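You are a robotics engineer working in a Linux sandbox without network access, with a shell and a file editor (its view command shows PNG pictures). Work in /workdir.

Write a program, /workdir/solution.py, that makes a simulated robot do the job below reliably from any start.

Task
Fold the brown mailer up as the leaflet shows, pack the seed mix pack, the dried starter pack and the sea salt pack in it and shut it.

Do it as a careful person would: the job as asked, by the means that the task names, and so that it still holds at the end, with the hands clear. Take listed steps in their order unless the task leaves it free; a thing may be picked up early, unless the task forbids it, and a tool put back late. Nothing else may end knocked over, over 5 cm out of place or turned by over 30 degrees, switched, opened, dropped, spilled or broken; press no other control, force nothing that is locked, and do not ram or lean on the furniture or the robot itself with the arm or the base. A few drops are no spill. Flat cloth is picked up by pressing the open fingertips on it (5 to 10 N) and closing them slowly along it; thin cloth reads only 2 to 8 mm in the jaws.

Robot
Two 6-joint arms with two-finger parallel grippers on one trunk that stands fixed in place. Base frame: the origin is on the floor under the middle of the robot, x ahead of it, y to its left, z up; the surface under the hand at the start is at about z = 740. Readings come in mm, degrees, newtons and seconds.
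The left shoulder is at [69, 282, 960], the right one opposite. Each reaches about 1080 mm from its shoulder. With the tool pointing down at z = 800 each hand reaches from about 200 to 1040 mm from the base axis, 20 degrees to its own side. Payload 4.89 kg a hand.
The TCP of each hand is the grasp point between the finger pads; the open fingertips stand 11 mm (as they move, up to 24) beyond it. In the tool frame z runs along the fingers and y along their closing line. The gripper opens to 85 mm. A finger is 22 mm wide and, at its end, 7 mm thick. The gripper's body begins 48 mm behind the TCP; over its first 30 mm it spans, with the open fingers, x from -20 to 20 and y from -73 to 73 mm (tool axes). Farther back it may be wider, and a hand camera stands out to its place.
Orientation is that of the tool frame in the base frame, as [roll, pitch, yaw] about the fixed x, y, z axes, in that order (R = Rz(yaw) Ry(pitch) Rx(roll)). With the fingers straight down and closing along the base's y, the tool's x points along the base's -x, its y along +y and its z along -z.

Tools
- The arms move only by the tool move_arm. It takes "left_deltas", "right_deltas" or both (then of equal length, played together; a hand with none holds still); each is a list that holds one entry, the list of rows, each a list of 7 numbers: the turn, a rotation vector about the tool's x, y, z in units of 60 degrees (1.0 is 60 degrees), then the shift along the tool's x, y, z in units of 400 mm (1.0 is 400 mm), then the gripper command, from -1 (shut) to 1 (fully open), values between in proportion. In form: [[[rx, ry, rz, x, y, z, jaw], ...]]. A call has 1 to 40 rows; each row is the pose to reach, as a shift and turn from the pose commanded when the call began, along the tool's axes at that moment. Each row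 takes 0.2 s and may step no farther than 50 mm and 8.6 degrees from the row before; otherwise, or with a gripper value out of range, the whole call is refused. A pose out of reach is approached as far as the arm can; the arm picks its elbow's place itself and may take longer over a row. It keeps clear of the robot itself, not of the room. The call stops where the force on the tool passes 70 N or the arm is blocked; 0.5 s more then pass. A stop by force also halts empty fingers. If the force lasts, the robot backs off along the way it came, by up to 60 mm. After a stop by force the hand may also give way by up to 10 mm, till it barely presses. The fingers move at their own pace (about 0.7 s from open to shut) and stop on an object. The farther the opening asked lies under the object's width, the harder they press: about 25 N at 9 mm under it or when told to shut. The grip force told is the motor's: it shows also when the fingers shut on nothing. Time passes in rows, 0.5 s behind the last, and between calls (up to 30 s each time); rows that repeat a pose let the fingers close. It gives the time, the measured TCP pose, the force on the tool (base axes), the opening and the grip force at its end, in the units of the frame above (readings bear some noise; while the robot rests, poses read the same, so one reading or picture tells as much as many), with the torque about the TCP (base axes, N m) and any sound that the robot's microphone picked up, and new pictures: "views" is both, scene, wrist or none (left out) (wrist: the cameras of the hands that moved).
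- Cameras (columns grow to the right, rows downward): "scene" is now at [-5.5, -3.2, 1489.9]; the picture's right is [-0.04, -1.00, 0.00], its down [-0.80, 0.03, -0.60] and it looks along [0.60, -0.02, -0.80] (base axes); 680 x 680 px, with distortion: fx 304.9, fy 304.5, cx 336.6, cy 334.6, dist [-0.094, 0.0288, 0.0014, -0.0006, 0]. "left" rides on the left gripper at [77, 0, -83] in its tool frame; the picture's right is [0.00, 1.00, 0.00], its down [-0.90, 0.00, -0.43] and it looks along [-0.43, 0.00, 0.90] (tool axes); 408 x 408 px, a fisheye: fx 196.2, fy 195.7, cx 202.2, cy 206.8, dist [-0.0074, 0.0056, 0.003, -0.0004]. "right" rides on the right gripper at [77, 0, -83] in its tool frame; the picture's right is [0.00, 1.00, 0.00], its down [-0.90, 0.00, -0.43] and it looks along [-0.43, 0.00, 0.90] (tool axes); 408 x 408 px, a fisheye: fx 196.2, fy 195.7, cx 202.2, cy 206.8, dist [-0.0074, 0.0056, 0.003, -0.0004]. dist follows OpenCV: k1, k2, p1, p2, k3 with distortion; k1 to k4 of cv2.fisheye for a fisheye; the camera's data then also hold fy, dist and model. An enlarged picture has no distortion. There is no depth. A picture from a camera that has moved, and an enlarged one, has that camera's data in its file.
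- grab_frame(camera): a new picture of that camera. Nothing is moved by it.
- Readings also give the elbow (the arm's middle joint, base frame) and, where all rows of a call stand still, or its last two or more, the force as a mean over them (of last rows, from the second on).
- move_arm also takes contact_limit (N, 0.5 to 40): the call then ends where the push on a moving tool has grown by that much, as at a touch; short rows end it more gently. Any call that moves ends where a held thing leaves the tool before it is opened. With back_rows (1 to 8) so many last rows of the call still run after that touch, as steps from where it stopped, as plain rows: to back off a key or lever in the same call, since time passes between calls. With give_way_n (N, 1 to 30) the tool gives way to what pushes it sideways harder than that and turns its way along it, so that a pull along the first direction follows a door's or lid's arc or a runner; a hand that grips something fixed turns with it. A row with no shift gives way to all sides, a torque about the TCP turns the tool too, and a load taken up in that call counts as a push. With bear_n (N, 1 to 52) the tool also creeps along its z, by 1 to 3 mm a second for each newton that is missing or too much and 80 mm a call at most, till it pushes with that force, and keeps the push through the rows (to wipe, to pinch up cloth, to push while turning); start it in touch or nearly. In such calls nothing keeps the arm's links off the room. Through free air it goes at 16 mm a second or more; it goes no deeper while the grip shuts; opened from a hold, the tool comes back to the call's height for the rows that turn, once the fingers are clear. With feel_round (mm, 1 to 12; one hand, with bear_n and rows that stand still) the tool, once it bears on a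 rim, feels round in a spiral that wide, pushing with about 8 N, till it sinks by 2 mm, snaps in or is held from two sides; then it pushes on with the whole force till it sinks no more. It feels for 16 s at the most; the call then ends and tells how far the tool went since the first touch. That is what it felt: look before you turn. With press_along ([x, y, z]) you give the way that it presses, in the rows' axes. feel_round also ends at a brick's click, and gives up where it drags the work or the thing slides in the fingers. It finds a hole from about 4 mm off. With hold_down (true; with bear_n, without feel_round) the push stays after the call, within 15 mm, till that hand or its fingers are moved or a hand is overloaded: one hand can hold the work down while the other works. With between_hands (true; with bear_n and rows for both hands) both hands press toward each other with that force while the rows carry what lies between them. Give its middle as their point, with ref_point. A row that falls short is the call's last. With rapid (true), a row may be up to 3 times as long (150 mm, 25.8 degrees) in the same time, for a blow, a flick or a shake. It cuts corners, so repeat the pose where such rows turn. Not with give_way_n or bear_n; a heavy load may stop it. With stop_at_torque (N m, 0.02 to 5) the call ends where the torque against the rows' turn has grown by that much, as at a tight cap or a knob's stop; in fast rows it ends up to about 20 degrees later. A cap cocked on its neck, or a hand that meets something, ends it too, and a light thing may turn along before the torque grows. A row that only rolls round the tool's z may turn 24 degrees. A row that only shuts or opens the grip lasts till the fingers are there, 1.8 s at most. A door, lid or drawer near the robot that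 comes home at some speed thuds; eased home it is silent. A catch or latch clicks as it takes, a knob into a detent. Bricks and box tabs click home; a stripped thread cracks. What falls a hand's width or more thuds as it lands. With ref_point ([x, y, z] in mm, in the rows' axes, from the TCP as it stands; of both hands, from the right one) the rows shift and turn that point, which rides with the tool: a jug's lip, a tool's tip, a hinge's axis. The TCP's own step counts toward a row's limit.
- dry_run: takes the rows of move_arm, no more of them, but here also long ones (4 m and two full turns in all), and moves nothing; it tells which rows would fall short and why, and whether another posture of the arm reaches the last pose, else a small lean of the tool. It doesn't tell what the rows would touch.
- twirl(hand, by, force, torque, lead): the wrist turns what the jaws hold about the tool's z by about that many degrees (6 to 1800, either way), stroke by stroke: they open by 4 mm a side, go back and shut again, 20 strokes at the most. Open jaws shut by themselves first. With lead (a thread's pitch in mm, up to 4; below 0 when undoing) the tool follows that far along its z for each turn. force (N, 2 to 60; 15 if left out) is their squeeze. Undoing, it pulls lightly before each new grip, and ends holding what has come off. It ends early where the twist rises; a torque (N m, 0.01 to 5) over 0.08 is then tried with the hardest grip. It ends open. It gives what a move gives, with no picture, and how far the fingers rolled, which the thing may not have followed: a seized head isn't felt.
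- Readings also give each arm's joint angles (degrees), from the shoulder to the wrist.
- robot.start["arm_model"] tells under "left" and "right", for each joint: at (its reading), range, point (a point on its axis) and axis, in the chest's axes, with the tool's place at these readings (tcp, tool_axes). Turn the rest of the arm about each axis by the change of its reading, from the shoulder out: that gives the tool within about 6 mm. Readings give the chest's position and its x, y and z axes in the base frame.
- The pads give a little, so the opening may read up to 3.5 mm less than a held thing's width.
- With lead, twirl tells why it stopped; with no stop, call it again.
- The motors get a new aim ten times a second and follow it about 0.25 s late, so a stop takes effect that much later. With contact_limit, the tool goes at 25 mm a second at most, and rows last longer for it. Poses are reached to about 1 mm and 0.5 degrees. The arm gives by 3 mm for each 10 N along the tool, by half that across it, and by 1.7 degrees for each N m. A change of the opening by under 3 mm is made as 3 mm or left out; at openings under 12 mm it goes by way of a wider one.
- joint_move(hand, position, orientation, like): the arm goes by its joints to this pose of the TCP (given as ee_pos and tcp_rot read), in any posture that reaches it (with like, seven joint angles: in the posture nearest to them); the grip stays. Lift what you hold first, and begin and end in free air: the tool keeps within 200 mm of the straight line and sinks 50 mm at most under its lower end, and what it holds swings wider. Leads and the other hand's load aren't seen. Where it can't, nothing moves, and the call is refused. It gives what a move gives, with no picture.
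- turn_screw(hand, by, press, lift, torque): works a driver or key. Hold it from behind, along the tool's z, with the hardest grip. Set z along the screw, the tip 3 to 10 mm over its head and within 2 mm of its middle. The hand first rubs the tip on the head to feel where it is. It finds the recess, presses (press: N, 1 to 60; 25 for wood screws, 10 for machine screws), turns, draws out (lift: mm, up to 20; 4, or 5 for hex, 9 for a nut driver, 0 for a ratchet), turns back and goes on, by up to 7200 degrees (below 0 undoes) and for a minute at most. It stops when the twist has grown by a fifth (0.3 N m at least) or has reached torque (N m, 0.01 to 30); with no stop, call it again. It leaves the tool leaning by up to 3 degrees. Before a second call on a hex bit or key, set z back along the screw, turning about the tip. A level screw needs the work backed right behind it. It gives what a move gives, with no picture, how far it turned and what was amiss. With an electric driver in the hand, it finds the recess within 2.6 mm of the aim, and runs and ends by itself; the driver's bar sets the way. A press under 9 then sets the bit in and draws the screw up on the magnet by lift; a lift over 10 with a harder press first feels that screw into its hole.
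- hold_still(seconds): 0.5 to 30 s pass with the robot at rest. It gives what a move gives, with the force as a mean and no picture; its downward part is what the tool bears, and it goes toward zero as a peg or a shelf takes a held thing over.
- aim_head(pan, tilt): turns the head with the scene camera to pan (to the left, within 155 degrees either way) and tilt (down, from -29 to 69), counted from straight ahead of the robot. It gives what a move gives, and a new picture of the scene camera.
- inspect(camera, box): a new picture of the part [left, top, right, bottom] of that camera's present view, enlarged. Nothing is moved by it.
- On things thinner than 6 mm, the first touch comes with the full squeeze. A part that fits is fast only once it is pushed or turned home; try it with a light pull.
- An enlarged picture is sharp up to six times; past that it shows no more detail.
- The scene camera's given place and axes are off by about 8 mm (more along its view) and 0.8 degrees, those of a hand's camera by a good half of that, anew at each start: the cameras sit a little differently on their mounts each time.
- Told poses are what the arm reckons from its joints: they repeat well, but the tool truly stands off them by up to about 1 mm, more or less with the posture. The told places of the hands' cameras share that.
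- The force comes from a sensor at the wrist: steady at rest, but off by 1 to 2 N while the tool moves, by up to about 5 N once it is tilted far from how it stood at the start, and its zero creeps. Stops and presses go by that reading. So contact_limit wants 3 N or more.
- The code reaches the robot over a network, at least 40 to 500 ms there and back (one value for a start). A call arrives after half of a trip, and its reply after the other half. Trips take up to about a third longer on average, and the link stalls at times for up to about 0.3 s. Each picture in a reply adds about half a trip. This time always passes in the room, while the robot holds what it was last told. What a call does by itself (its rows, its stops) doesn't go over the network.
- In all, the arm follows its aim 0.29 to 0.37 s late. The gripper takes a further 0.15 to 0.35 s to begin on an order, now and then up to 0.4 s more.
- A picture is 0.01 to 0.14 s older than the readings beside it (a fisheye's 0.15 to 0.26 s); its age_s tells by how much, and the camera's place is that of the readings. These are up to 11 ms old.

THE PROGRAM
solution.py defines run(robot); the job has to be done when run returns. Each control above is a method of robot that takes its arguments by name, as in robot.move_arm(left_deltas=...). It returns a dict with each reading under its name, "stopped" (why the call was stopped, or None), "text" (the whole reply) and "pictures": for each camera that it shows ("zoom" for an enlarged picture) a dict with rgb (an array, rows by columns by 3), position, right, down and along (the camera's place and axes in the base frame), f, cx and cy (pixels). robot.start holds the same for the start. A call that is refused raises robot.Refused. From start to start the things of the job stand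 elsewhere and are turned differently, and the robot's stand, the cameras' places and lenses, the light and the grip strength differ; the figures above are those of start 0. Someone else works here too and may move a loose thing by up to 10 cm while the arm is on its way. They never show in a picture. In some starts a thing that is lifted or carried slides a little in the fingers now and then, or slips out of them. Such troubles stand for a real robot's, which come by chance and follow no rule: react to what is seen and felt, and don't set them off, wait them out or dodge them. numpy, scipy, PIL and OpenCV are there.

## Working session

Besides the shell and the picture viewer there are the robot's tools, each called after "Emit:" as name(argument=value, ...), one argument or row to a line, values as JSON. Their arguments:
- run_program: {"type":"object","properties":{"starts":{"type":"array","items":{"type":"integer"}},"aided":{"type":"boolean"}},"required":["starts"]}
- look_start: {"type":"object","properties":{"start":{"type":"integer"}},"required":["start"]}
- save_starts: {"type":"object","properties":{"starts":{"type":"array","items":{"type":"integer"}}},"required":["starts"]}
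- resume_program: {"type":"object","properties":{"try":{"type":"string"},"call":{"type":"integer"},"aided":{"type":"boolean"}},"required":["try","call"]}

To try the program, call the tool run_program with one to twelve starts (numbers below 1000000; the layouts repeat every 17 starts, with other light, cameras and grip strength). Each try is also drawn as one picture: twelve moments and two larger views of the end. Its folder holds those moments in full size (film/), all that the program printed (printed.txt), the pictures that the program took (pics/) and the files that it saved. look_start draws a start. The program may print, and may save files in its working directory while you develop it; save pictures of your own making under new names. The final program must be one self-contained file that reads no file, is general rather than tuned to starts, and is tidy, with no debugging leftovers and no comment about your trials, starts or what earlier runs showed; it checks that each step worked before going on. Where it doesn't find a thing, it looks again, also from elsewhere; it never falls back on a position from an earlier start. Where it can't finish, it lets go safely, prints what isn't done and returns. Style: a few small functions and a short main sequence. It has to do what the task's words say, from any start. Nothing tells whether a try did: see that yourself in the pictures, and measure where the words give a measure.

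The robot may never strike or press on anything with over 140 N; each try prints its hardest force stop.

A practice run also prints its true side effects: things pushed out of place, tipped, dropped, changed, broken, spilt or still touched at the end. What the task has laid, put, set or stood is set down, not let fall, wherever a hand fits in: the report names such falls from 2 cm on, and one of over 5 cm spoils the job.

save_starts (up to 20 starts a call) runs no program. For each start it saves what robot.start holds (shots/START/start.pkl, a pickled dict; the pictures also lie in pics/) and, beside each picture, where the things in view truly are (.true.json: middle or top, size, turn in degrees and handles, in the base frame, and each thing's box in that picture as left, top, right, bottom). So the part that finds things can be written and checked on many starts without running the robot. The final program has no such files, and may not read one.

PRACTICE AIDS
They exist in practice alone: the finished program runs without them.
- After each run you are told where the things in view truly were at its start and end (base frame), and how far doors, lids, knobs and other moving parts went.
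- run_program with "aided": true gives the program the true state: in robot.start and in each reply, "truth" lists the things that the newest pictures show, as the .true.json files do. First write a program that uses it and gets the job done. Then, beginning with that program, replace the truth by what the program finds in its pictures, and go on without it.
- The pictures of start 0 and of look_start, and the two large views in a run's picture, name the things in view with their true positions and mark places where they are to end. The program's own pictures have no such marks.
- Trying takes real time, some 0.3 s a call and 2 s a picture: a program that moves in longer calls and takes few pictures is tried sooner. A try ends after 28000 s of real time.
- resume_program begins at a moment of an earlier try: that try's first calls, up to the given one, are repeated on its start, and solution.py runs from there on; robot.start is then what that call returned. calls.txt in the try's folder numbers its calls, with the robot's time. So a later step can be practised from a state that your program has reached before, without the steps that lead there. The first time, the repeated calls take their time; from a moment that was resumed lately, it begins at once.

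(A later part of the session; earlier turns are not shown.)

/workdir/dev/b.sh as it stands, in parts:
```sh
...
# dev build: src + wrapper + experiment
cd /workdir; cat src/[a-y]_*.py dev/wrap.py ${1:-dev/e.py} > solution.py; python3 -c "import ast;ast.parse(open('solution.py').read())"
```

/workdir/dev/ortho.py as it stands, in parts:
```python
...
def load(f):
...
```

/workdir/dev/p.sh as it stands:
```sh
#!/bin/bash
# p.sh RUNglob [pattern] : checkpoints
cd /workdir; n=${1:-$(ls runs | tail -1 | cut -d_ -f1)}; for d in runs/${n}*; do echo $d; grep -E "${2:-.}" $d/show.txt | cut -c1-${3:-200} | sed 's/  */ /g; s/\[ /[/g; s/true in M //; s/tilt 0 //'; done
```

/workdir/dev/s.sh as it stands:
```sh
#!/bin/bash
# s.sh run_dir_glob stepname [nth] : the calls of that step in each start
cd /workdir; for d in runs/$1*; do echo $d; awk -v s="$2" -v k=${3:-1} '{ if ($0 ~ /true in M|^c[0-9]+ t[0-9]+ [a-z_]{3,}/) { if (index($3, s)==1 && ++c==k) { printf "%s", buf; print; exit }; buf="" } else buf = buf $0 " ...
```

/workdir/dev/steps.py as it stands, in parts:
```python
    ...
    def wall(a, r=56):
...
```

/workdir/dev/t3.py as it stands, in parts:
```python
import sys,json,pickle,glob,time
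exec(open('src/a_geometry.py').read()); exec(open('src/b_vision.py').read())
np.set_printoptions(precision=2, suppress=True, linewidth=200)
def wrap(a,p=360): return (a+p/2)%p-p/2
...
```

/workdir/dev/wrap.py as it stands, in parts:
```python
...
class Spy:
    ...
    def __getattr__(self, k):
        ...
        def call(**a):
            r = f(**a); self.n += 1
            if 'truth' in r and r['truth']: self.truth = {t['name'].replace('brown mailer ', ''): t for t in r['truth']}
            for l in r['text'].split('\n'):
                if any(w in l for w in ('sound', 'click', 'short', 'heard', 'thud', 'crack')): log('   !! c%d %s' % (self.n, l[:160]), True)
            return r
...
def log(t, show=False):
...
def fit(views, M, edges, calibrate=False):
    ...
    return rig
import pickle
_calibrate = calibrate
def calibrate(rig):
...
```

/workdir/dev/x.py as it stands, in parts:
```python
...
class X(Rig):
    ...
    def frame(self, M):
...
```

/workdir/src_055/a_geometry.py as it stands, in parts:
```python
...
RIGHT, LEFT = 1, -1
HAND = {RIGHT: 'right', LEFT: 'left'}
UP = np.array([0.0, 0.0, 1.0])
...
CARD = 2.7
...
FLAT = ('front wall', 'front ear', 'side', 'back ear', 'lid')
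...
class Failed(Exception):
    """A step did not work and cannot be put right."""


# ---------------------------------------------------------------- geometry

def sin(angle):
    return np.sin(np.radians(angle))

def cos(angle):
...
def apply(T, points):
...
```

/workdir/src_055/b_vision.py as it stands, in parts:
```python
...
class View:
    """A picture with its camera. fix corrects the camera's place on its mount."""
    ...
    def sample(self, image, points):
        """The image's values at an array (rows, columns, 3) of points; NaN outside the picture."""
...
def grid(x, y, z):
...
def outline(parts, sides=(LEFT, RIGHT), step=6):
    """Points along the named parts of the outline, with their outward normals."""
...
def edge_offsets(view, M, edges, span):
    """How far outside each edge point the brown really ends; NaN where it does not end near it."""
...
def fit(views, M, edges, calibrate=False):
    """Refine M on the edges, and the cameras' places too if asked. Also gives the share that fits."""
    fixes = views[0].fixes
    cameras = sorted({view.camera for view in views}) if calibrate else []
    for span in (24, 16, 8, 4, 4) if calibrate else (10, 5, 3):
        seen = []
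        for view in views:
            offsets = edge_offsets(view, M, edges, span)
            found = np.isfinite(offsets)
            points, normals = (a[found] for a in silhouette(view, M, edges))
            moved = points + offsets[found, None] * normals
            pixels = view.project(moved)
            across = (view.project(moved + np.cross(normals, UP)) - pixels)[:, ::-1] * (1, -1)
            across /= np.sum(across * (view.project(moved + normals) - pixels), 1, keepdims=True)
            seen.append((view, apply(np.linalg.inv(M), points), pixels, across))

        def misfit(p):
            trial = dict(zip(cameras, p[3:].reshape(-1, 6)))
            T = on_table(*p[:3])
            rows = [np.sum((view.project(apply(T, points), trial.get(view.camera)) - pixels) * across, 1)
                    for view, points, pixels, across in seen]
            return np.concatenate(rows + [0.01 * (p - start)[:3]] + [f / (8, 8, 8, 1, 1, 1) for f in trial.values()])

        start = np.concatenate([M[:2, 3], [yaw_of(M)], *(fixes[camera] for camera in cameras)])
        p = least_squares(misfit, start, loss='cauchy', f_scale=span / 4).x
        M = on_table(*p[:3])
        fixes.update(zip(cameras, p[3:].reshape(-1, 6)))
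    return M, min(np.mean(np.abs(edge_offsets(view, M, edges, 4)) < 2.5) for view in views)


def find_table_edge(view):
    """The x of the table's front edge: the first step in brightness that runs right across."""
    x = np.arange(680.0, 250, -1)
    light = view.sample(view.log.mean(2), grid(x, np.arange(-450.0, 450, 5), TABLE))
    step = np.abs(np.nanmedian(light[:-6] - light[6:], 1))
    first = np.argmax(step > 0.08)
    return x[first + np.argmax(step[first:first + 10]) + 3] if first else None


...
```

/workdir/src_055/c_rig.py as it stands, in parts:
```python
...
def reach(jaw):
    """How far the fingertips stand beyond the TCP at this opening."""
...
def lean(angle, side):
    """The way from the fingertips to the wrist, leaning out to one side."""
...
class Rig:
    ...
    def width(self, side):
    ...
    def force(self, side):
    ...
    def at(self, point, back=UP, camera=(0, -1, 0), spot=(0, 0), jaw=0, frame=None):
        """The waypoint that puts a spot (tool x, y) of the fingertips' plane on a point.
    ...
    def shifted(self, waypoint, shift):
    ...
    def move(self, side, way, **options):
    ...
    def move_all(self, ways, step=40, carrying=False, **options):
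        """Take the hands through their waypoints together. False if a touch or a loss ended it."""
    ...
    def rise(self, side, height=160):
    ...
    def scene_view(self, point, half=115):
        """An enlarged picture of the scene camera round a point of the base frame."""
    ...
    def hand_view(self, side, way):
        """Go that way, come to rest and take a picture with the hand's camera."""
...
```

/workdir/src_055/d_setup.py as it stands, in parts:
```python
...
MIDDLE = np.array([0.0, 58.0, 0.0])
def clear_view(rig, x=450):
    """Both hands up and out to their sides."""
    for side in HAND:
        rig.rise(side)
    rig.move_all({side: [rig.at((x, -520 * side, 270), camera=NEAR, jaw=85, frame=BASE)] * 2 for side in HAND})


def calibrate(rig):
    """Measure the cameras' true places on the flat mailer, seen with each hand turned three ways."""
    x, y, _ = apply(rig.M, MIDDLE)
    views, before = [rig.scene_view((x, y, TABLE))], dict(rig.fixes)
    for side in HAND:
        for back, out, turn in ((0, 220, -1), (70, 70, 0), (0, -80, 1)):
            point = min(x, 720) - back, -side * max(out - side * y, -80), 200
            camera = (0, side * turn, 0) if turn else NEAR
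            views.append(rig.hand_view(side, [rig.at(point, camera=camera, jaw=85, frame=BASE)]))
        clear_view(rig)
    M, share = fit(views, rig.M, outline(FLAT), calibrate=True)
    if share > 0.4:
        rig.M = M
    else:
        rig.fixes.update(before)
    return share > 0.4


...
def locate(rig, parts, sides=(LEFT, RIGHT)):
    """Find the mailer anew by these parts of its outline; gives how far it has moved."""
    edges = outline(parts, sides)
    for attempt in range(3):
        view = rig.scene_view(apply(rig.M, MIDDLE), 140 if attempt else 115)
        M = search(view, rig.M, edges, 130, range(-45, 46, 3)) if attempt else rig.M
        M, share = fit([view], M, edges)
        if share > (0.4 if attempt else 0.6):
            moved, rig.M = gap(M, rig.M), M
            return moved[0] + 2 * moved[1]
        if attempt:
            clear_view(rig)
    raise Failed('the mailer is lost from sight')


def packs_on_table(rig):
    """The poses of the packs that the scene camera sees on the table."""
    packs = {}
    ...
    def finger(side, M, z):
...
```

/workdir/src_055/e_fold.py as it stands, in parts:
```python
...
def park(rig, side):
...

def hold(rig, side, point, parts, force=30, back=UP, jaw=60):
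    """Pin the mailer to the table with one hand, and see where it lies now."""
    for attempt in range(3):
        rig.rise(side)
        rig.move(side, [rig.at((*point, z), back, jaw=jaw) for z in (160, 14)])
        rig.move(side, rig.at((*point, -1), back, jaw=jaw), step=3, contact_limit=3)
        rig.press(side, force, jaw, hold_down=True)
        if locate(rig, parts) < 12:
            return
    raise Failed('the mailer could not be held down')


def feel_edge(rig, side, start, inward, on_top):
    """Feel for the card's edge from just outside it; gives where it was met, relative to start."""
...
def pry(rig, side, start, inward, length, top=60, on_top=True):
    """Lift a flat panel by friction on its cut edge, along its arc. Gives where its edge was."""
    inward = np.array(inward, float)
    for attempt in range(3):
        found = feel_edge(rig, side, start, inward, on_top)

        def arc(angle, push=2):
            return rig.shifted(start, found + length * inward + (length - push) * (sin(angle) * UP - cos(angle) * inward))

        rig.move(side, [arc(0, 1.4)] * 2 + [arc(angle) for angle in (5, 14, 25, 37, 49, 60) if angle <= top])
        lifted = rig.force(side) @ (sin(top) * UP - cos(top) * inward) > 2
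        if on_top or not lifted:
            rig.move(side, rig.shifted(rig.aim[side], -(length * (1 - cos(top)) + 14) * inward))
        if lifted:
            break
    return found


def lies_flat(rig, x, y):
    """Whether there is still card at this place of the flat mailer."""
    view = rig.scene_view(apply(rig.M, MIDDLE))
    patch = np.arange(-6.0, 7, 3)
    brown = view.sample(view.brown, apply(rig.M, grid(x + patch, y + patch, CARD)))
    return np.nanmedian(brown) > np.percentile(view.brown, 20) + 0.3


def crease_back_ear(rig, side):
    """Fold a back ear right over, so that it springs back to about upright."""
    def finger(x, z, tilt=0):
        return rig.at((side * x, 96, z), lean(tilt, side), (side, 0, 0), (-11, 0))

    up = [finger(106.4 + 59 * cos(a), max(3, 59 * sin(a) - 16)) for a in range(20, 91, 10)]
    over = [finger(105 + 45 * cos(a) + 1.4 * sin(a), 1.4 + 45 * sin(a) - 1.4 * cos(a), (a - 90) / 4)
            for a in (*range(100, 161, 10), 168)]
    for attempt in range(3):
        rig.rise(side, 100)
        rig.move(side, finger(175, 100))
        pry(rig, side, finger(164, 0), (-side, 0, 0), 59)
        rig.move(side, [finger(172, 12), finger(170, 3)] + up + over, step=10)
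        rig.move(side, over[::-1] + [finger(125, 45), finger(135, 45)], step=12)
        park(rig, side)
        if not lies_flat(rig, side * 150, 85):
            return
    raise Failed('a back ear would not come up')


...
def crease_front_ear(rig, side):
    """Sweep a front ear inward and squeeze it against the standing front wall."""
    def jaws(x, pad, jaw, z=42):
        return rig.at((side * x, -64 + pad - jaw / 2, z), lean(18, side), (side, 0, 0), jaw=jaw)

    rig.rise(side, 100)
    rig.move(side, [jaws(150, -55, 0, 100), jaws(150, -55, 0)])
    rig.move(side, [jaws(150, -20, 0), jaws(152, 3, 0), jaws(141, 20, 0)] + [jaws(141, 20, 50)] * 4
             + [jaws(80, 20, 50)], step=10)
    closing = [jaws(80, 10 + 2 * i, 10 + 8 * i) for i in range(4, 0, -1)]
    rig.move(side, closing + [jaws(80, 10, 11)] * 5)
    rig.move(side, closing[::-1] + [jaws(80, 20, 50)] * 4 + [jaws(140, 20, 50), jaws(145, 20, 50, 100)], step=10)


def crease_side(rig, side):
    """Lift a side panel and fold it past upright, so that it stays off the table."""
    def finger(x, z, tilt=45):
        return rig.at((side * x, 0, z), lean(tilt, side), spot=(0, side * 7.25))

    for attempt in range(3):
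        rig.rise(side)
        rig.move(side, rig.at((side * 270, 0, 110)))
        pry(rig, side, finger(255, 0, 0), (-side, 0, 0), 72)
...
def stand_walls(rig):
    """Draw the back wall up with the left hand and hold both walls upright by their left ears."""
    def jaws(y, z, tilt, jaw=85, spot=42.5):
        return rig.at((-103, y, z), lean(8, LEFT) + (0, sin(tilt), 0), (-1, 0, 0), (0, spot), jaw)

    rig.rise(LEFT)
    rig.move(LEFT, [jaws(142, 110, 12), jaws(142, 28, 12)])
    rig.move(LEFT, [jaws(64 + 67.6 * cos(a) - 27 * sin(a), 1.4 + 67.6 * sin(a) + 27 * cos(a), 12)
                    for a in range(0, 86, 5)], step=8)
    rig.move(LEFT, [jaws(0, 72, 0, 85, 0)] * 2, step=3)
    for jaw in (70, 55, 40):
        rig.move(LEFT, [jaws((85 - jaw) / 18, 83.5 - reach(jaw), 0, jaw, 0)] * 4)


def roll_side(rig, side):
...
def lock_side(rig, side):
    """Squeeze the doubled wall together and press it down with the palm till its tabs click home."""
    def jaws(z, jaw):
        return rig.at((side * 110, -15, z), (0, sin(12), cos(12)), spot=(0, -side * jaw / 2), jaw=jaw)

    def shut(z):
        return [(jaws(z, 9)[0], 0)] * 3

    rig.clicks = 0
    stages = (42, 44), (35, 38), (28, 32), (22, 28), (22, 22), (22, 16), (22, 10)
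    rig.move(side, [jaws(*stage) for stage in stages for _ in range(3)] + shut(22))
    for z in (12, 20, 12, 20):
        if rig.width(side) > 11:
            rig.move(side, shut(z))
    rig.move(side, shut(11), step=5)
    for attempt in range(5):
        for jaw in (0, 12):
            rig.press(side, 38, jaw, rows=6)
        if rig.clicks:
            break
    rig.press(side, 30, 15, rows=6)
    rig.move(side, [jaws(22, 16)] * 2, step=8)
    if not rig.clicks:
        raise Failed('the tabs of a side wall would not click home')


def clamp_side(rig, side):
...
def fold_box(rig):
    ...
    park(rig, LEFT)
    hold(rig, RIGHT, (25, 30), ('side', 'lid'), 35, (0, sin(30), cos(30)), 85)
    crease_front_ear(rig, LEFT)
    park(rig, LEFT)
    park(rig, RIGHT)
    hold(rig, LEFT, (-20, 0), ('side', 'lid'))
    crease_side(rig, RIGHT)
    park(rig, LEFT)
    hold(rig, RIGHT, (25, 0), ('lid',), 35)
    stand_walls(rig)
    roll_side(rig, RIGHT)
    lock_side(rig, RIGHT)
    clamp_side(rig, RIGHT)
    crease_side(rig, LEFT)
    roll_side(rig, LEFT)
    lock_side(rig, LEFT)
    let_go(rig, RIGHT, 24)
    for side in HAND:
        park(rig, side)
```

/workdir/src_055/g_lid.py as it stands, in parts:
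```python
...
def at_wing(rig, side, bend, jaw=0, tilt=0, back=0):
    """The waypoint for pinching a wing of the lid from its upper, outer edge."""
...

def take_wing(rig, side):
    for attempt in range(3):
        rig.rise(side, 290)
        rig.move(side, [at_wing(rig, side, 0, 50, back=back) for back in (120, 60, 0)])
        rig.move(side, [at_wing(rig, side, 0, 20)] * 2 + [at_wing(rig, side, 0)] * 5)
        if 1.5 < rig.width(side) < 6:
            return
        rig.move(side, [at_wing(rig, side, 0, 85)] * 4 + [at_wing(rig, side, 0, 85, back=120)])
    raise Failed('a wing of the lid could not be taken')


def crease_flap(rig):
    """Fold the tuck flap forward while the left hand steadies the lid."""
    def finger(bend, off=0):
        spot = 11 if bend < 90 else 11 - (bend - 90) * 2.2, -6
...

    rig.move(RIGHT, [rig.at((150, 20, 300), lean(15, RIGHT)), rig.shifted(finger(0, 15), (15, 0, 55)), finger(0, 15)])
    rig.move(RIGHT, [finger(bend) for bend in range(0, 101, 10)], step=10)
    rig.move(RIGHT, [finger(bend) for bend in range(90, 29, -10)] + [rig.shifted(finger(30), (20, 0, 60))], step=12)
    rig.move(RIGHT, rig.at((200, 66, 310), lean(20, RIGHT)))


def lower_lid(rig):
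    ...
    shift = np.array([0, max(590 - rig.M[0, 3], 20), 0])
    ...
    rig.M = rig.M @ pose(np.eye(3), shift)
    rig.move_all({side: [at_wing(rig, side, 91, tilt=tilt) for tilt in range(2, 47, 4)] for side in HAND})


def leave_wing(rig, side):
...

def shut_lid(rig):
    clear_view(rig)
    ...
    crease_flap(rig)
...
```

```bash
cd /workdir; dev/s.sh 056_start6 crease_back_ear 1 | cut -c1-140; dev/p.sh 056_start14 'put_in|packs_in' 120; dev/s.sh 056_start14 put_in 1 | cut -c1-150
```

```text
runs/056_start6
c99 t154 l n18 goal [-30. 100. 14.] at [-30.6 98.7 13.1] w60.0 F[-0.4 0.7 0.1] 
c100 t155 l n5 cont=3 goal [-30. 100. -1.] at [-30.7 99.7 3.7] w60.0 F[-0.7 0.1 0.3] the force on the tool changed by as much
c101 t157 l n4 hold=True,bear=30 goal [-30.7 99.7 3.7] at [-29.8 100. 2.9] w65.6 F[-2.5 -7.9 27.9] 
 fit [542.6 1. ] -91.2 share 0.83
c103 t160 r n12 goal [186. 96. 100.] at [185.3 95.6 99.9] w0.0 F[0.5 0.1 -0.2] 
c104 t161 r n3 goal [182. 96. 6.] at [182.9 95.7 6.2] w0.0 F[0.2 0.4 0.2] 
c105 t163 r n6 cont=3 goal [182. 96. -4.] at [182.3 95.9 0.1] w0.0 F[0.5 1.1 1.2] the force on the tool changed by as muc
c106 t165 r n4 bear=1.5 goal [178.4 96. 0.1] at [178. 96.1 0.3] w0.0 F[0.3 -0.5 1.3] 
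c107 t166 r n3 bear=1.5 goal [177. 96. 0.3] at [177.4 95.9 0.2] w0.0 F[0.2 0.8 1.1] 
c108 t167 r n3 bear=1.5 goal [175.6 96. 0.2] at [176. 96.1 -0. ] w0.0 F[3. -0.5 1.2] 
c109 t168 r n3 bear=1.5 goal [174.2 96. -0. ] at [176. 96.1 -0. ] w0.0 F[7. 0.9 3.6] 
c110 t171 r n8 goal [145.5 96.1 49.4] at [143.8 97.1 47.8] w0.0 F[1. -0.5 0.2] 
c111 t172 r n2 goal [188.3 96.5 48.7] at [186.9 96.4 47.7] w0.0 F[-0.2 0.1 -0.2] 
c112 t174 r n2 goal [182. 96. 6.] at [181.8 96.4 5.8] w0.0 F[0.4 0.3 -0.1] 
c113 t175 r n5 cont=3 goal [182. 96. -4.] at [181.6 96.5 0.1] w0.0 F[0.1 1.2 1.4] the force on the tool changed by as muc
c114 t176 r n4 bear=1.5 goal [178.4 96. 0.1] at [178.6 95.7 0.1] w0.0 F[1. -0.1 1.4] 
c115 t178 r n3 bear=1.5 goal [177. 96. 0.1] at [176.7 96.1 0.1] w0.0 F[1. 0.5 1.5] 
c116 t179 r n3 bear=1.5 goal [175.6 96. 0.1] at [175.6 95.9 0.3] w0.0 F[-0.6 -0.1 1. ] 
c117 t180 r n3 bear=1.5 goal [174.2 96. 0.3] at [174. 96. 0.3] w0.0 F[-0.3 0.2 1. ] 
c118 t181 r n3 bear=1.5 goal [172.8 96. 0.3] at [173. 96.1 0.3] w0.0 F[1.4 -0.3 1.8] 
c119 t183 r n3 bear=1.5 goal [171.4 96. 0.3] at [170.8 96.6 0.2] w0.0 F[1.2 0. 1.5] 
c120 t184 r n3 bear=1.5 goal [170. 96. 0.2] at [170.8 96. 0.1] w0.0 F[0.8 1.4 3.3] 
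c121 t185 r n4 bear=1.5 goal [168.6 96. 0.1] at [168.2 95.3 0.1] w0.0 F[1.2 -0.6 1.3] 
c122 t186 r n3 bear=1.5 goal [167.2 96. 0.1] at [167.6 96.1 0.3] w0.0 F[2.8 -0. 1.3] 
c123 t189 r n8 goal [137.1 95.9 49.7] at [136.7 96.1 48.8] w0.0 F[1.7 0. -0.2] 
c124 t190 r n2 goal [180.4 96. 49.3] at [180.4 95.5 49.4] w0.0 F[-0.1 0.4 -0.5] 
c125 t191 r n2 goal [182. 96. 6.] at [181.9 96.4 6.1] w0.0 F[0.1 0.2 -0.2] 
c126 t192 r n6 cont=3 goal [182. 96. -4.] at [181.9 96.1 -0.2] w0.0 F[0.3 0.9 1.4] the force on the tool changed by as muc
c127 t194 r n4 bear=1.5 goal [178.4 96. -0.2] at [179. 96.3 0.1] w0.0 F[1. -0.5 1.4] 
c128 t195 r n3 bear=1.5 goal [177. 96. 0.1] at [176.9 95.6 -0. ] w0.0 F[1.1 0.2 1.1] 
c129 t196 r n3 bear=1.5 goal [175.6 96. -0. ] at [174.8 96.1 0.1] w0.0 F[1.1 -0.4 1.3] 
c130 t198 r n3 bear=1.5 goal [174.2 96. 0.1] at [174.7 96.2 0.1] w0.0 F[0.6 -0.3 1.1] 
c131 t199 r n3 bear=1.5 goal [172.8 96. 0.1] at [172.6 96. 0.2] w0.0 F[0.9 -0.8 1.3] 
c132 t200 r n3 bear=1.5 goal [171.4 96. 0.2] at [171.6 95.5 -0. ] w0.0 F[0.9 0.8 1.2] 
c133 t201 r n3 bear=1.5 goal [170. 96. -0.] at [169.4 95.9 0.1] w0.0 F[1.6 -0.4 1.3] 
c134 t203 r n3 bear=1.5 goal [168.6 96. 0.1] at [169.3 96.2 0.1] w0.0 F[0.2 -0.6 1.2] 
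c135 t204 r n4 bear=1.5 goal [167.2 96. 0.1] at [166.9 96.1 0.2] w0.0 F[1.3 0.9 1. ] 
c136 t206 r n8 goal [136.4 96.1 49.6] at [136.2 95.9 48.7] w0.0 F[1.1 0.3 -0.8] 
c137 t207 r n2 goal [179.8 96. 49.2] at [179.7 96.4 48.3] w0.0 F[0.2 0. -0.3] 
c138 t214 r n28 goal [71.6 96. 8.5] at [72. 95.8 9.6] w0.0 F[0.3 1.8 2.8] 
c139 t217 r n12 goal [146. 96. 45.] at [146.3 95.9 45.2] w0.0 F[0.1 0.6 -0.2] 
c140 t218 r n3 goal [146.1 95.9 159.9] at [145.4 96.6 159.2] w0.0 F[0.4 0.3 -0.7] 
c141 t221 r n12 goal [230. -0. 170.] at [229.9 0.1 171. ] w0.0 F[0.3 1. -1. ] 
c143 t221 crease_back_ear(1,) true in M [-1. 1.4] 0.2 tilt 0 |RBE=89
runs/056_start14
c308 t558 put_in(-1, 'seed mix', 58) [-0.1 -2. ] -0.2 |BW=89 FW=89 LIW=91 LOW=90 LWT=88 RIW=95 tabl(100
c314 t565 packs_in_box(-1,) -> [] [-0.1 -2. ] -0.8 |BW=89 FW=89 LIW=91 LOW=90 LWT=88 RWT=85 tabl(100.2,
c331 t592 put_in(-1, 'seed mix', 58) [0. -1.9] -0.8 |BW=89 FW=89 LWT=88 RIW=95 ROW=90 RWT=85 tabr(100
c336 t599 packs_in_box(-1,) -> ['seed mix'] [0. -1.9] -0.8 |BW=89 FW=89 LIW=91 LOW=90 LWT=88 RWT=85 t
c354 t626 put_in(-1, 'dried starter', -58) [-0. -2.] -0.8 |BW=89 FW=89 LIW=91 LOW=90 LWT=88 RWT=85 tabl
c359 t633 packs_in_box(-1,) -> ['seed mix', 'dried starter'] [-0. -2.] -0.8 |BW=89 FW=89 LIW=91 LOW=90 
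c377 t661 put_in(1, 'sea salt', 0) [-0. -2.] -0.2 |BW=89 FW=89 LIW=91 LWT=88 RIW=95 ROW=90 RWT=85 tabr(
c383 t669 packs_in_box(1,) -> ['seed mix', 'dried starter', 'sea salt'] [-0. -2.] -0.8 |BW=89 FW=89 LWT
runs/056_start14
c285 t527 r n4 goal [104.6 0.5 22.3] at [104.5 1. 22.7] w24.4 F[0.2 -0.7 1. ] 
c286 t529 r n4 goal [104.6 0.7 159.7] at [104.4 0.8 160.1] w24.4 F[0.5 0.1 0.5] 
c287 t530 r n4 goal [230. -0. 170.] at [230.3 -0.7 169.8] w0.0 F[-0.6 -1.4 0.7] 
c288 t532 l n4 goal [-103.1 -18.1 159.8] at [-104.3 -17.6 159.6] w15.6 F[1.4 -0.3 -0.4] 
c289 t534 l n4 goal [-230. 0. 170.] at [-230.7 0.4 170.2] w0.0 F[0.8 0.7 0.2] 
c290 t536 r n9 goal [518.1 -8.2 270. ] at [517.7 -8.6 270.3] w85.2 F[0.9 -0.2 0.9] 
c290 t536 l n9 goal [-521.7 9.8 270. ] at [-521.3 9. 269.3] w85.2 F[0.8 0.5 0.1] 
 fit [450. -3.2] -91.2 share 1.00
c294 t540 l n11 goal [-379. 210.2 160. ] at [-378.9 209.2 159.4] w79.2 F[0.8 0. 0. ] 
c296 t542 l n6 goal [-377.6 214.7 65. ] at [-377.8 214.8 64.6] w79.2 F[0.7 0.2 0.4] 
c298 t544 l n6 goal [-458.9 218.7 65. ] at [-459. 218.6 64.7] w79.2 F[0.6 0.2 -0.2] 
c300 t546 l n4 goal [-471.4 220.4 65. ] at [-471.3 220.4 65. ] w79.2 F[1. 0.3 0.3] 
c302 t547 l n2 goal [-470.8 220.5 24. ] at [-470.2 220.6 24.1] w79.2 F[0.8 0. 0.6] 
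c303 t549 l n3 cont=9 goal [-470.8 220.5 9. ] at [-471.1 220.8 8.7] w79.2 F[0.5 0.3 0.4] 
c304 t551 l n7 goal [-470.8 220.5 3.8] at [-471.1 220.7 4.8] w54.4 F[0.4 -0.1 0. ] 
c305 t552 l n2 goal [-470.9 220.6 24.8] at [-471.2 220.6 25.8] w54.4 F[0.7 -0.2 -0.5] 
c306 t556 l n31 goal [52.5 3. 51.5] at [-243.4 2.2 57.9] w49.2 F[0.4 0. 0.1] the held thing left the tool; the comma
c307 t558 l n4 goal [-243.6 2.2 59.9] at [-243.7 2.2 60.2] w59.2 F[0.7 -0.1 0. ] 
c308 t558 put_in(-1, 'seed mix', 58) true in M [-0.1 -2. ] -0.2 tilt 0 |BW=89 FW=89 LIW=91 LOW=90 LWT=88 RIW=95 tabl(100.2,0.6)
```

```bash
cd /workdir; dev/s.sh 056_start14 make_room 1 | cut -c1-120; python3 - <<'EOF'
import glob,re
# first-attempt outcome of each pry: number of feel steps in each attempt
for d in sorted(glob.glob('/workdir/runs/05[56]*')):
    seq=[];n=0
    for l in open(d+'/log.txt'):
        if 'bear=1.5' in l: n+=1
        elif n: seq.append(n); n=0
    print(d[-11:],seq)
EOF
```

```text
runs/056_start14
c21 t39 r n2 goal [428.8 -88.2 270. ] at [429. -88.4 270.2] w85.2 F[-0.1 0.1 0.7] 
c21 t39 l n2 goal [-609.9 -35.8 270. ] at [-610.2 -34.5 269.8] w85.2 F[0.1 -0. -0.3] 
 fit [516.6 -87.3] -87.1 share 1.00
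c25 t44 l n15 goal [-213. 174.1 160. ] at [-212.7 173.7 159.5] w79.2 F[-0.3 0. -0.4] 
c27 t46 l n6 goal [-212. 177.4 65. ] at [-212.1 176.6 64.7] w79.2 F[0.1 0.1 -0.1] 
c29 t47 l n2 goal [-212. 177.9 24. ] at [-212.1 177.5 24.4] w79.2 F[-0.2 0. -0.1] 
c30 t48 l n3 cont=9 goal [-212. 177.9 9. ] at [-211.9 178.1 9.5] w79.2 F[-0.1 0. -0.2] 
c31 t51 l n7 goal [-212. 177.9 3.8] at [-211.7 178.1 4.9] w54.4 F[-0.1 -0.1 -0.1] 
c32 t52 l n2 goal [-211.9 178. 24.8] at [-212. 177.8 25.6] w54.4 F[0.3 -0.2 -1.1] 
c33 t55 l n10 goal [-448.8 179.3 24.8] at [-449.4 179.1 25.8] w54.4 F[0.8 -0.1 -1.1] 
c34 t56 l n4 goal [-448.8 179.3 4.3] at [-449.2 179.5 5.3] w54.4 F[-0. -0.1 -0.7] 
c35 t58 l n4 goal [-449. 179.4 10.9] at [-449.2 179.4 10.9] w74.8 F[0.1 -0. -0.2] 
c36 t60 l n4 goal [-449. 179.4 160. ] at [-449.6 179.3 160.7] w74.8 F[0.1 -0.2 -0.9] 
c37 t63 r n11 goal [423.7 -188.3 270. ] at [423.5 -187.9 269.9] w85.2 F[0.5 0.5 0.7] 
c37 t63 l n11 goal [-615. -135.7 270. ] at [-615.4 -134.8 269.3] w85.2 F[0.2 0.3 -0.2] 
 fit [516.5 -87.5] -87.1 share 1.00
c41 t67 l n11 goal [-402.9 51.3 160. ] at [-403.1 51.4 159.2] w79.2 F[0.3 -0.1 -0.6] 
c43 t70 l n12 goal [-403.7 55.7 65. ] at [-403.9 56.2 65.1] w79.2 F[0.1 0.1 -0.6] 
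c45 t71 l n2 goal [-405.6 55.6 24. ] at [-406.1 54.4 23.9] w79.2 F[0.2 0.3 0.1] 
c46 t73 l n3 cont=9 goal [-405.6 55.6 9. ] at [-406.2 56.1 9.2] w79.2 F[-0. -0.1 -0.3] 
c47 t75 l n7 goal [-405.6 55.6 3.8] at [-405.2 55.7 4.9] w54.4 F[0.2 -0. 0.3] 
c48 t76 l n2 goal [-405.4 55.7 24.8] at [-405.1 55.6 26.2] w54.4 F[0.1 0.1 -1.1] 
c49 t79 l n9 goal [-455.8 44.6 24.8] at [-456.2 45.3 26.3] w54.4 F[0.5 0.3 -0.8] 
c50 t81 l n4 goal [-455.8 44.6 4.3] at [-456.2 44.7 5.3] w54.4 F[0.3 -0. -0.6] 
c51 t82 l n4 goal [-456. 44.7 10.9] at [-456.2 44.4 10.8] w74.8 F[0.4 -0. -0.2] 
c52 t84 l n4 goal [-456.1 44.6 160.1] at [-456.1 44.7 160.1] w74.8 F[0. 0. -0.9] 
c53 t86 r n7 goal [428.6 -88.4 270. ] at [428.2 -88. 270. ] w85.2 F[0.3 -0. 0.4] 
c53 t86 l n7 goal [-610.1 -35.6 270. ] at [-610.4 -35.1 270. ] w85.2 F[0.1 0.6 -0.7] 
 fit [516.5 -87.3] -87.1 share 1.00
c57 t86 make_room true in M [-0.3 -0.5] -0.9 tilt 0 |
055_start10 [5, 9, 9, 4, 6, 5]
/055_start3 [3, 9, 9, 6, 4, 5]
/055_start7 [4, 4, 5, 4]
056_start11 [5, 3, 8, 9, 6, 6]
056_start14 [4, 4, 9, 9, 6, 6]
056_start15 [3, 4, 5, 5]
/056_start5 [4, 5, 5, 5]
/056_start6 [4, 9, 9, 4, 9, 9, 6, 5]
/056_start8 [4, 9, 9, 5, 9, 9, 5, 6]
```

```bash
cd /workdir; cat > dev/t4.py <<'EOF'
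import glob, pickle, sys
exec(''.join(open(f).read() for f in sorted(glob.glob('/workdir/src/[a-b]_*.py'))))
np.set_printoptions(precision=2, suppress=True, linewidth=200)
for f in sorted(sum((glob.glob('/workdir/runs/%s*/calib*.pkl' % a) for a in sys.argv[1:]), [])):
    d = pickle.load(open(f, 'rb')); fixes = {c: np.zeros(6) for c in ('scene', 'left', 'right')}
    views = [View(p, c, m, fixes) for p, c, m in d['views']]
    M, share = fit(views, d['M'], outline(FLAT), True)
    print(f[14:], np.array([np.mean(np.abs(edge_offsets(v, M, outline(FLAT), 4)) < 2.5) for v in views]))
EOF
python3 dev/t4.py 055 056; ls runs/056_start8/pics | head -40 | tr '\n' ' '
```

```text
055_start10/calib18.pkl [1.   0.77 0.93 0.9  0.86 0.93 0.88]
055_start10/calib89.pkl [1.   0.82 0.9  0.88 0.83 0.92 0.88]
055_start3/calib18.pkl [1.   0.78 0.81 0.84 0.64 0.89 0.9 ]
055_start3/calib85.pkl [1.   0.76 0.91 0.86 0.77 0.94 0.88]
055_start7/calib18.pkl [1.   0.84 0.87 0.91 0.6  0.84 0.84]
055_start7/calib85.pkl [1.   0.82 0.92 0.89 0.71 0.9  0.87]
056_start11/calib101.pkl [1.   0.75 0.94 0.87 0.84 0.91 0.88]
056_start11/calib18.pkl [1.   0.82 0.8  0.96 0.86 0.89 0.88]
056_start14/calib18.pkl [1.   0.83 0.91 0.88 0.8  0.91 0.96]
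056_start14/calib89.pkl [1.   0.83 0.92 0.88 0.82 0.93 0.88]
056_start15/calib103.pkl [1.   0.73 0.91 0.88 0.76 0.9  0.88]
056_start15/calib18.pkl [1.   0.72 0.96 0.9  0.72 0.88 0.94]
056_start5/calib18.pkl [1.   0.78 0.93 0.89 0.78 0.93 0.91]
056_start5/calib57.pkl [1.   0.74 0.91 0.88 0.83 0.91 0.88]
056_start6/calib18.pkl [1.   0.76 0.91 0.86 0.61 0.95 0.87]
056_start6/calib97.pkl [0.99 0.74 0.91 0.88 0.72 0.93 0.88]
056_start8/calib18.pkl [1.   0.77 0.88 0.88 0.51 0.89 0.94]
056_start8/calib95.pkl [0.99 0.76 0.91 0.89 0.71 0.9  0.88]
000_left.json 000_left.png 000_right.json 000_right.png 000_scene.json 000_scene.png 002_scene.json 002_scene.png 003_zoom.json 003_zoom.png 004_zoom.json 004_zoom.png 006_right.json 006_right.png 009_right.json 009_right.png 011_right.json 011_right.png 015_left.json 015_left.png 018_left.json 018_left.png 020_left.json 020_left.png 023_zoom.json 023_zoom.png 024_zoom.json 024_zoom.png 026_zoom.json 026_zoom.png 027_zoom.json 027_zoom.png 028_zoom.json 028_zoom.png 031_left.json 031_left.png 033_left.json 033_left.png 046_zoom.json 046_zoom.png 
```

```bash
cd /workdir; python3 - <<'EOF'
def sub(path, *pairs):
    s = open(path).read()
    for a, b in pairs:
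        assert s.count(a) == 1, (path, a, s.count(a))
        s = s.replace(a, b)
    open(path, 'w').write(s)

sub('src/a_geometry.py',
('''    """A step did not work and cannot be put right."""
''', '''    """A step did not work and cannot be put right."""


def require(condition, reason):
    if not condition:
        raise Failed(reason)
'''))
sub('src/b_vision.py',
('return M, min(np.mean(np.abs(edge_offsets(view, M, edges, 4)) < 2.5) for view in views)',
 'return M, np.mean([np.abs(edge_offsets(view, M, edges, 4)) < 2.5 for view in views])'),
('''def find_table_edge(view):''', '''def card_at(view, M, point):
    """Whether the picture shows brown card at this point of the mailer's frame."""
    patch, grey = np.arange(-5.0, 6, 2.5), view.grey()
    brown = view.sample(view.brown, apply(M, grid(patch, patch, 0) + point))
    return np.nanmedian(brown) > grey[0] - grey[2] + 0.3


def find_table_edge(view):'''))
sub('src/d_setup.py',
('''    if share > 0.4:
        rig.M = M
    else:
        rig.fixes.update(before)
    return share > 0.4''', '''    if share > 0.6:
        rig.M = M
    else:
        rig.fixes.update(before)
    return share > 0.6'''))
sub('src/e_fold.py',
('''def hold(rig, side, point, parts, force=30, back=UP, jaw=60):
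    """Pin the mailer to the table with one hand, and see where it lies now."""''',
'''def hold(rig, side, point, parts, force=30, back=UP, jaw=60, sides=(LEFT, RIGHT)):
    """Pin the mailer to the table with one hand, and see by these parts where it lies now."""'''),
('if locate(rig, parts) < 12:', 'if locate(rig, parts, sides) < 12:'),
('''    for attempt in range(3):
        found = feel_edge(rig, side, start, inward, on_top)

        def arc(angle, push=2):
            return rig.shifted(start, found + length * inward + (length - push) * (sin(angle) * UP - cos(angle) * inward))

        rig.move(side, [arc(0, 1.4)] * 2 + [arc(angle) for angle in (5, 14, 25, 37, 49, 60) if angle <= top])
        lifted = rig.force(side) @ (sin(top) * UP - cos(top) * inward) > 2
        if on_top or not lifted:
            rig.move(side, rig.shifted(rig.aim[side], -(length * (1 - cos(top)) + 14) * inward))
        if lifted:
            break
    return found
''', '''    found = feel_edge(rig, side, start, inward, on_top)

    def arc(angle, push=2):
        return rig.shifted(start, found + length * inward + (length - push) * (sin(angle) * UP - cos(angle) * inward))

    rig.move(side, [arc(0, 1.4)] * 2 + [arc(angle) for angle in (5, 14, 25, 37, 49, 60) if angle <= top])
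    if on_top:
        rig.move(side, rig.shifted(rig.aim[side], -(length * (1 - cos(top)) + 14) * inward))
    return found
'''),
('''    view = rig.scene_view(apply(rig.M, MIDDLE))
    patch = np.arange(-6.0, 7, 3)
    brown = view.sample(view.brown, apply(rig.M, grid(x + patch, y + patch, CARD)))
    return np.nanmedian(brown) > np.percentile(view.brown, 20) + 0.3
''', '''    return card_at(rig.scene_view(apply(rig.M, MIDDLE)), rig.M, (x, y, CARD))
'''),
('''    rig.rise(side, 100)
    rig.move(side, [jaws(150, -55, 0, 100), jaws(150, -55, 0)])
    rig.move(side, [jaws(150, -20, 0), jaws(152, 3, 0), jaws(141, 20, 0)] + [jaws(141, 20, 50)] * 4
             + [jaws(80, 20, 50)], step=10)
    closing = [jaws(80, 10 + 2 * i, 10 + 8 * i) for i in range(4, 0, -1)]
    rig.move(side, closing + [jaws(80, 10, 11)] * 5)
    rig.move(side, closing[::-1] + [jaws(80, 20, 50)] * 4 + [jaws(140, 20, 50), jaws(145, 20, 50, 100)], step=10)
''', '''    closing = [jaws(80, 10 + 2 * i, 10 + 8 * i) for i in range(4, 0, -1)]
    for attempt in range(3):
        rig.rise(side, 100)
        DEV_before(rig, side, jaws)
        rig.move(side, [jaws(150, -55, 0, 100), jaws(150, -55, 0)])
        rig.move(side, [jaws(150, -20, 0), jaws(152, 3, 0), jaws(141, 20, 0)] + [jaws(141, 20, 50)] * 4
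                 + [jaws(80, 20, 50)], step=10)
        rig.move(side, closing + [jaws(80, 10, 11)] * 5)
        rig.move(side, closing[::-1] + [jaws(80, 20, 50)] * 4 + [jaws(140, 20, 50), jaws(145, 20, 50, 100)], step=10)
        if not card_at(rig.hand_view(side, [jaws(145, 100, 85, 110)]), rig.M, (side * 140, -82, 45)):
            return
    raise Failed('a front ear would not fold in')
'''),
('''        rig.move(LEFT, [jaws((85 - jaw) / 18, 83.5 - reach(jaw), 0, jaw, 0)] * 4)
''', '''        rig.move(LEFT, [jaws((85 - jaw) / 18, 83.5 - reach(jaw), 0, jaw, 0)] * 4)
    require(rig.force(LEFT)[2] > 2.5, 'the front and back walls are not held upright')
'''),
('''    if not rig.clicks:
        raise Failed('the tabs of a side wall would not click home')
''', '''    require(rig.clicks, 'the tabs of a side wall would not click home')
'''),
('''hold(rig, RIGHT, (25, 0), ('lid',), 35)''', '''hold(rig, RIGHT, (25, 0), ('side', 'lid'), 35, sides=(LEFT,))'''),
('''    clamp_side(rig, RIGHT)
''', '''    clamp_side(rig, RIGHT)
    park(rig, LEFT)
    locate(rig, ('box front', 'side'), (LEFT,))
'''))
sub('src/g_lid.py',
('''    rig.move(RIGHT, [finger(bend) for bend in range(0, 101, 10)], step=10)
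''', '''    rig.move(RIGHT, [finger(bend) for bend in (*range(0, 101, 10), 100, 100)], step=10)
'''),
('''    rig.move_all({side: [at_wing(rig, side, 91, tilt=tilt) for tilt in range(2, 47, 4)] for side in HAND})
''', '''    rig.move_all({side: [at_wing(rig, side, 91, tilt=tilt) for tilt in range(2, 47, 4)] for side in HAND})
    require(all(pinching(rig, side) for side in HAND), 'a wing of the lid slipped from the fingers')
'''),
('''def take_wing(rig, side):''', '''def pinching(rig, side):
    return 1.5 < rig.width(side) < 6


def take_wing(rig, side):'''),
('if 1.5 < rig.width(side) < 6:', 'if pinching(rig, side):'),
('''def shut_lid(rig):''', '''def lies_flush(rig, side):
    """Whether, seen from this side, nothing of the lid stands out above the far side wall."""
    park(rig, side)
    view = rig.hand_view(side, [rig.at((side * 190, 0, 110), lean(50, side), jaw=85)])
    park(rig, side)
    return not card_at(view, rig.M, (-side * 97, -45, 85))


def shut_lid(rig):'''),
('''    for side in HAND:
        park(rig, side)
''', '''    require(lies_flush(rig, LEFT) and lies_flush(rig, RIGHT), 'the lid did not stay shut')
'''))
sub('dev/wrap.py',
('''import pickle
''', '''_card_at = card_at
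def card_at(view, M, point):
    patch, grey = np.arange(-5.0, 6, 2.5), view.grey()
    b = np.nanmedian(view.sample(view.brown, apply(M, grid(patch, patch, 0) + point))) - grey[0] + grey[2]
    log('   card %s %s %.2f' % (view.camera, point, b), True); return _card_at(view, M, point)
def DEV_before(rig, side, jaws):
    card_at(rig.hand_view(side, [jaws(145, 100, 85, 110)]), rig.M, (side * 140, -82, 45))
import pickle
'''),
('''            for l in r['text'].split('\\n'):''', '''            for t in r.get('truth') or []:
                if t['name'].endswith('pack') or t['name'] == 'brown mailer':
                    old = self.__dict__.setdefault('seen', {}).get(t['name']); self.seen[t['name']] = t['centre']
                    if old is not None and np.linalg.norm(np.subtract(old, t['centre'])) > 10: log('   >> c%d %s %s -> %s tilt %s' % (self.n, t['name'], np.round(old), np.round(t['centre']), t.get('tilt')), True)
            for l in r['text'].split('\\n'):'''))
EOF
dev/b.sh
```

```text
(no output)
```

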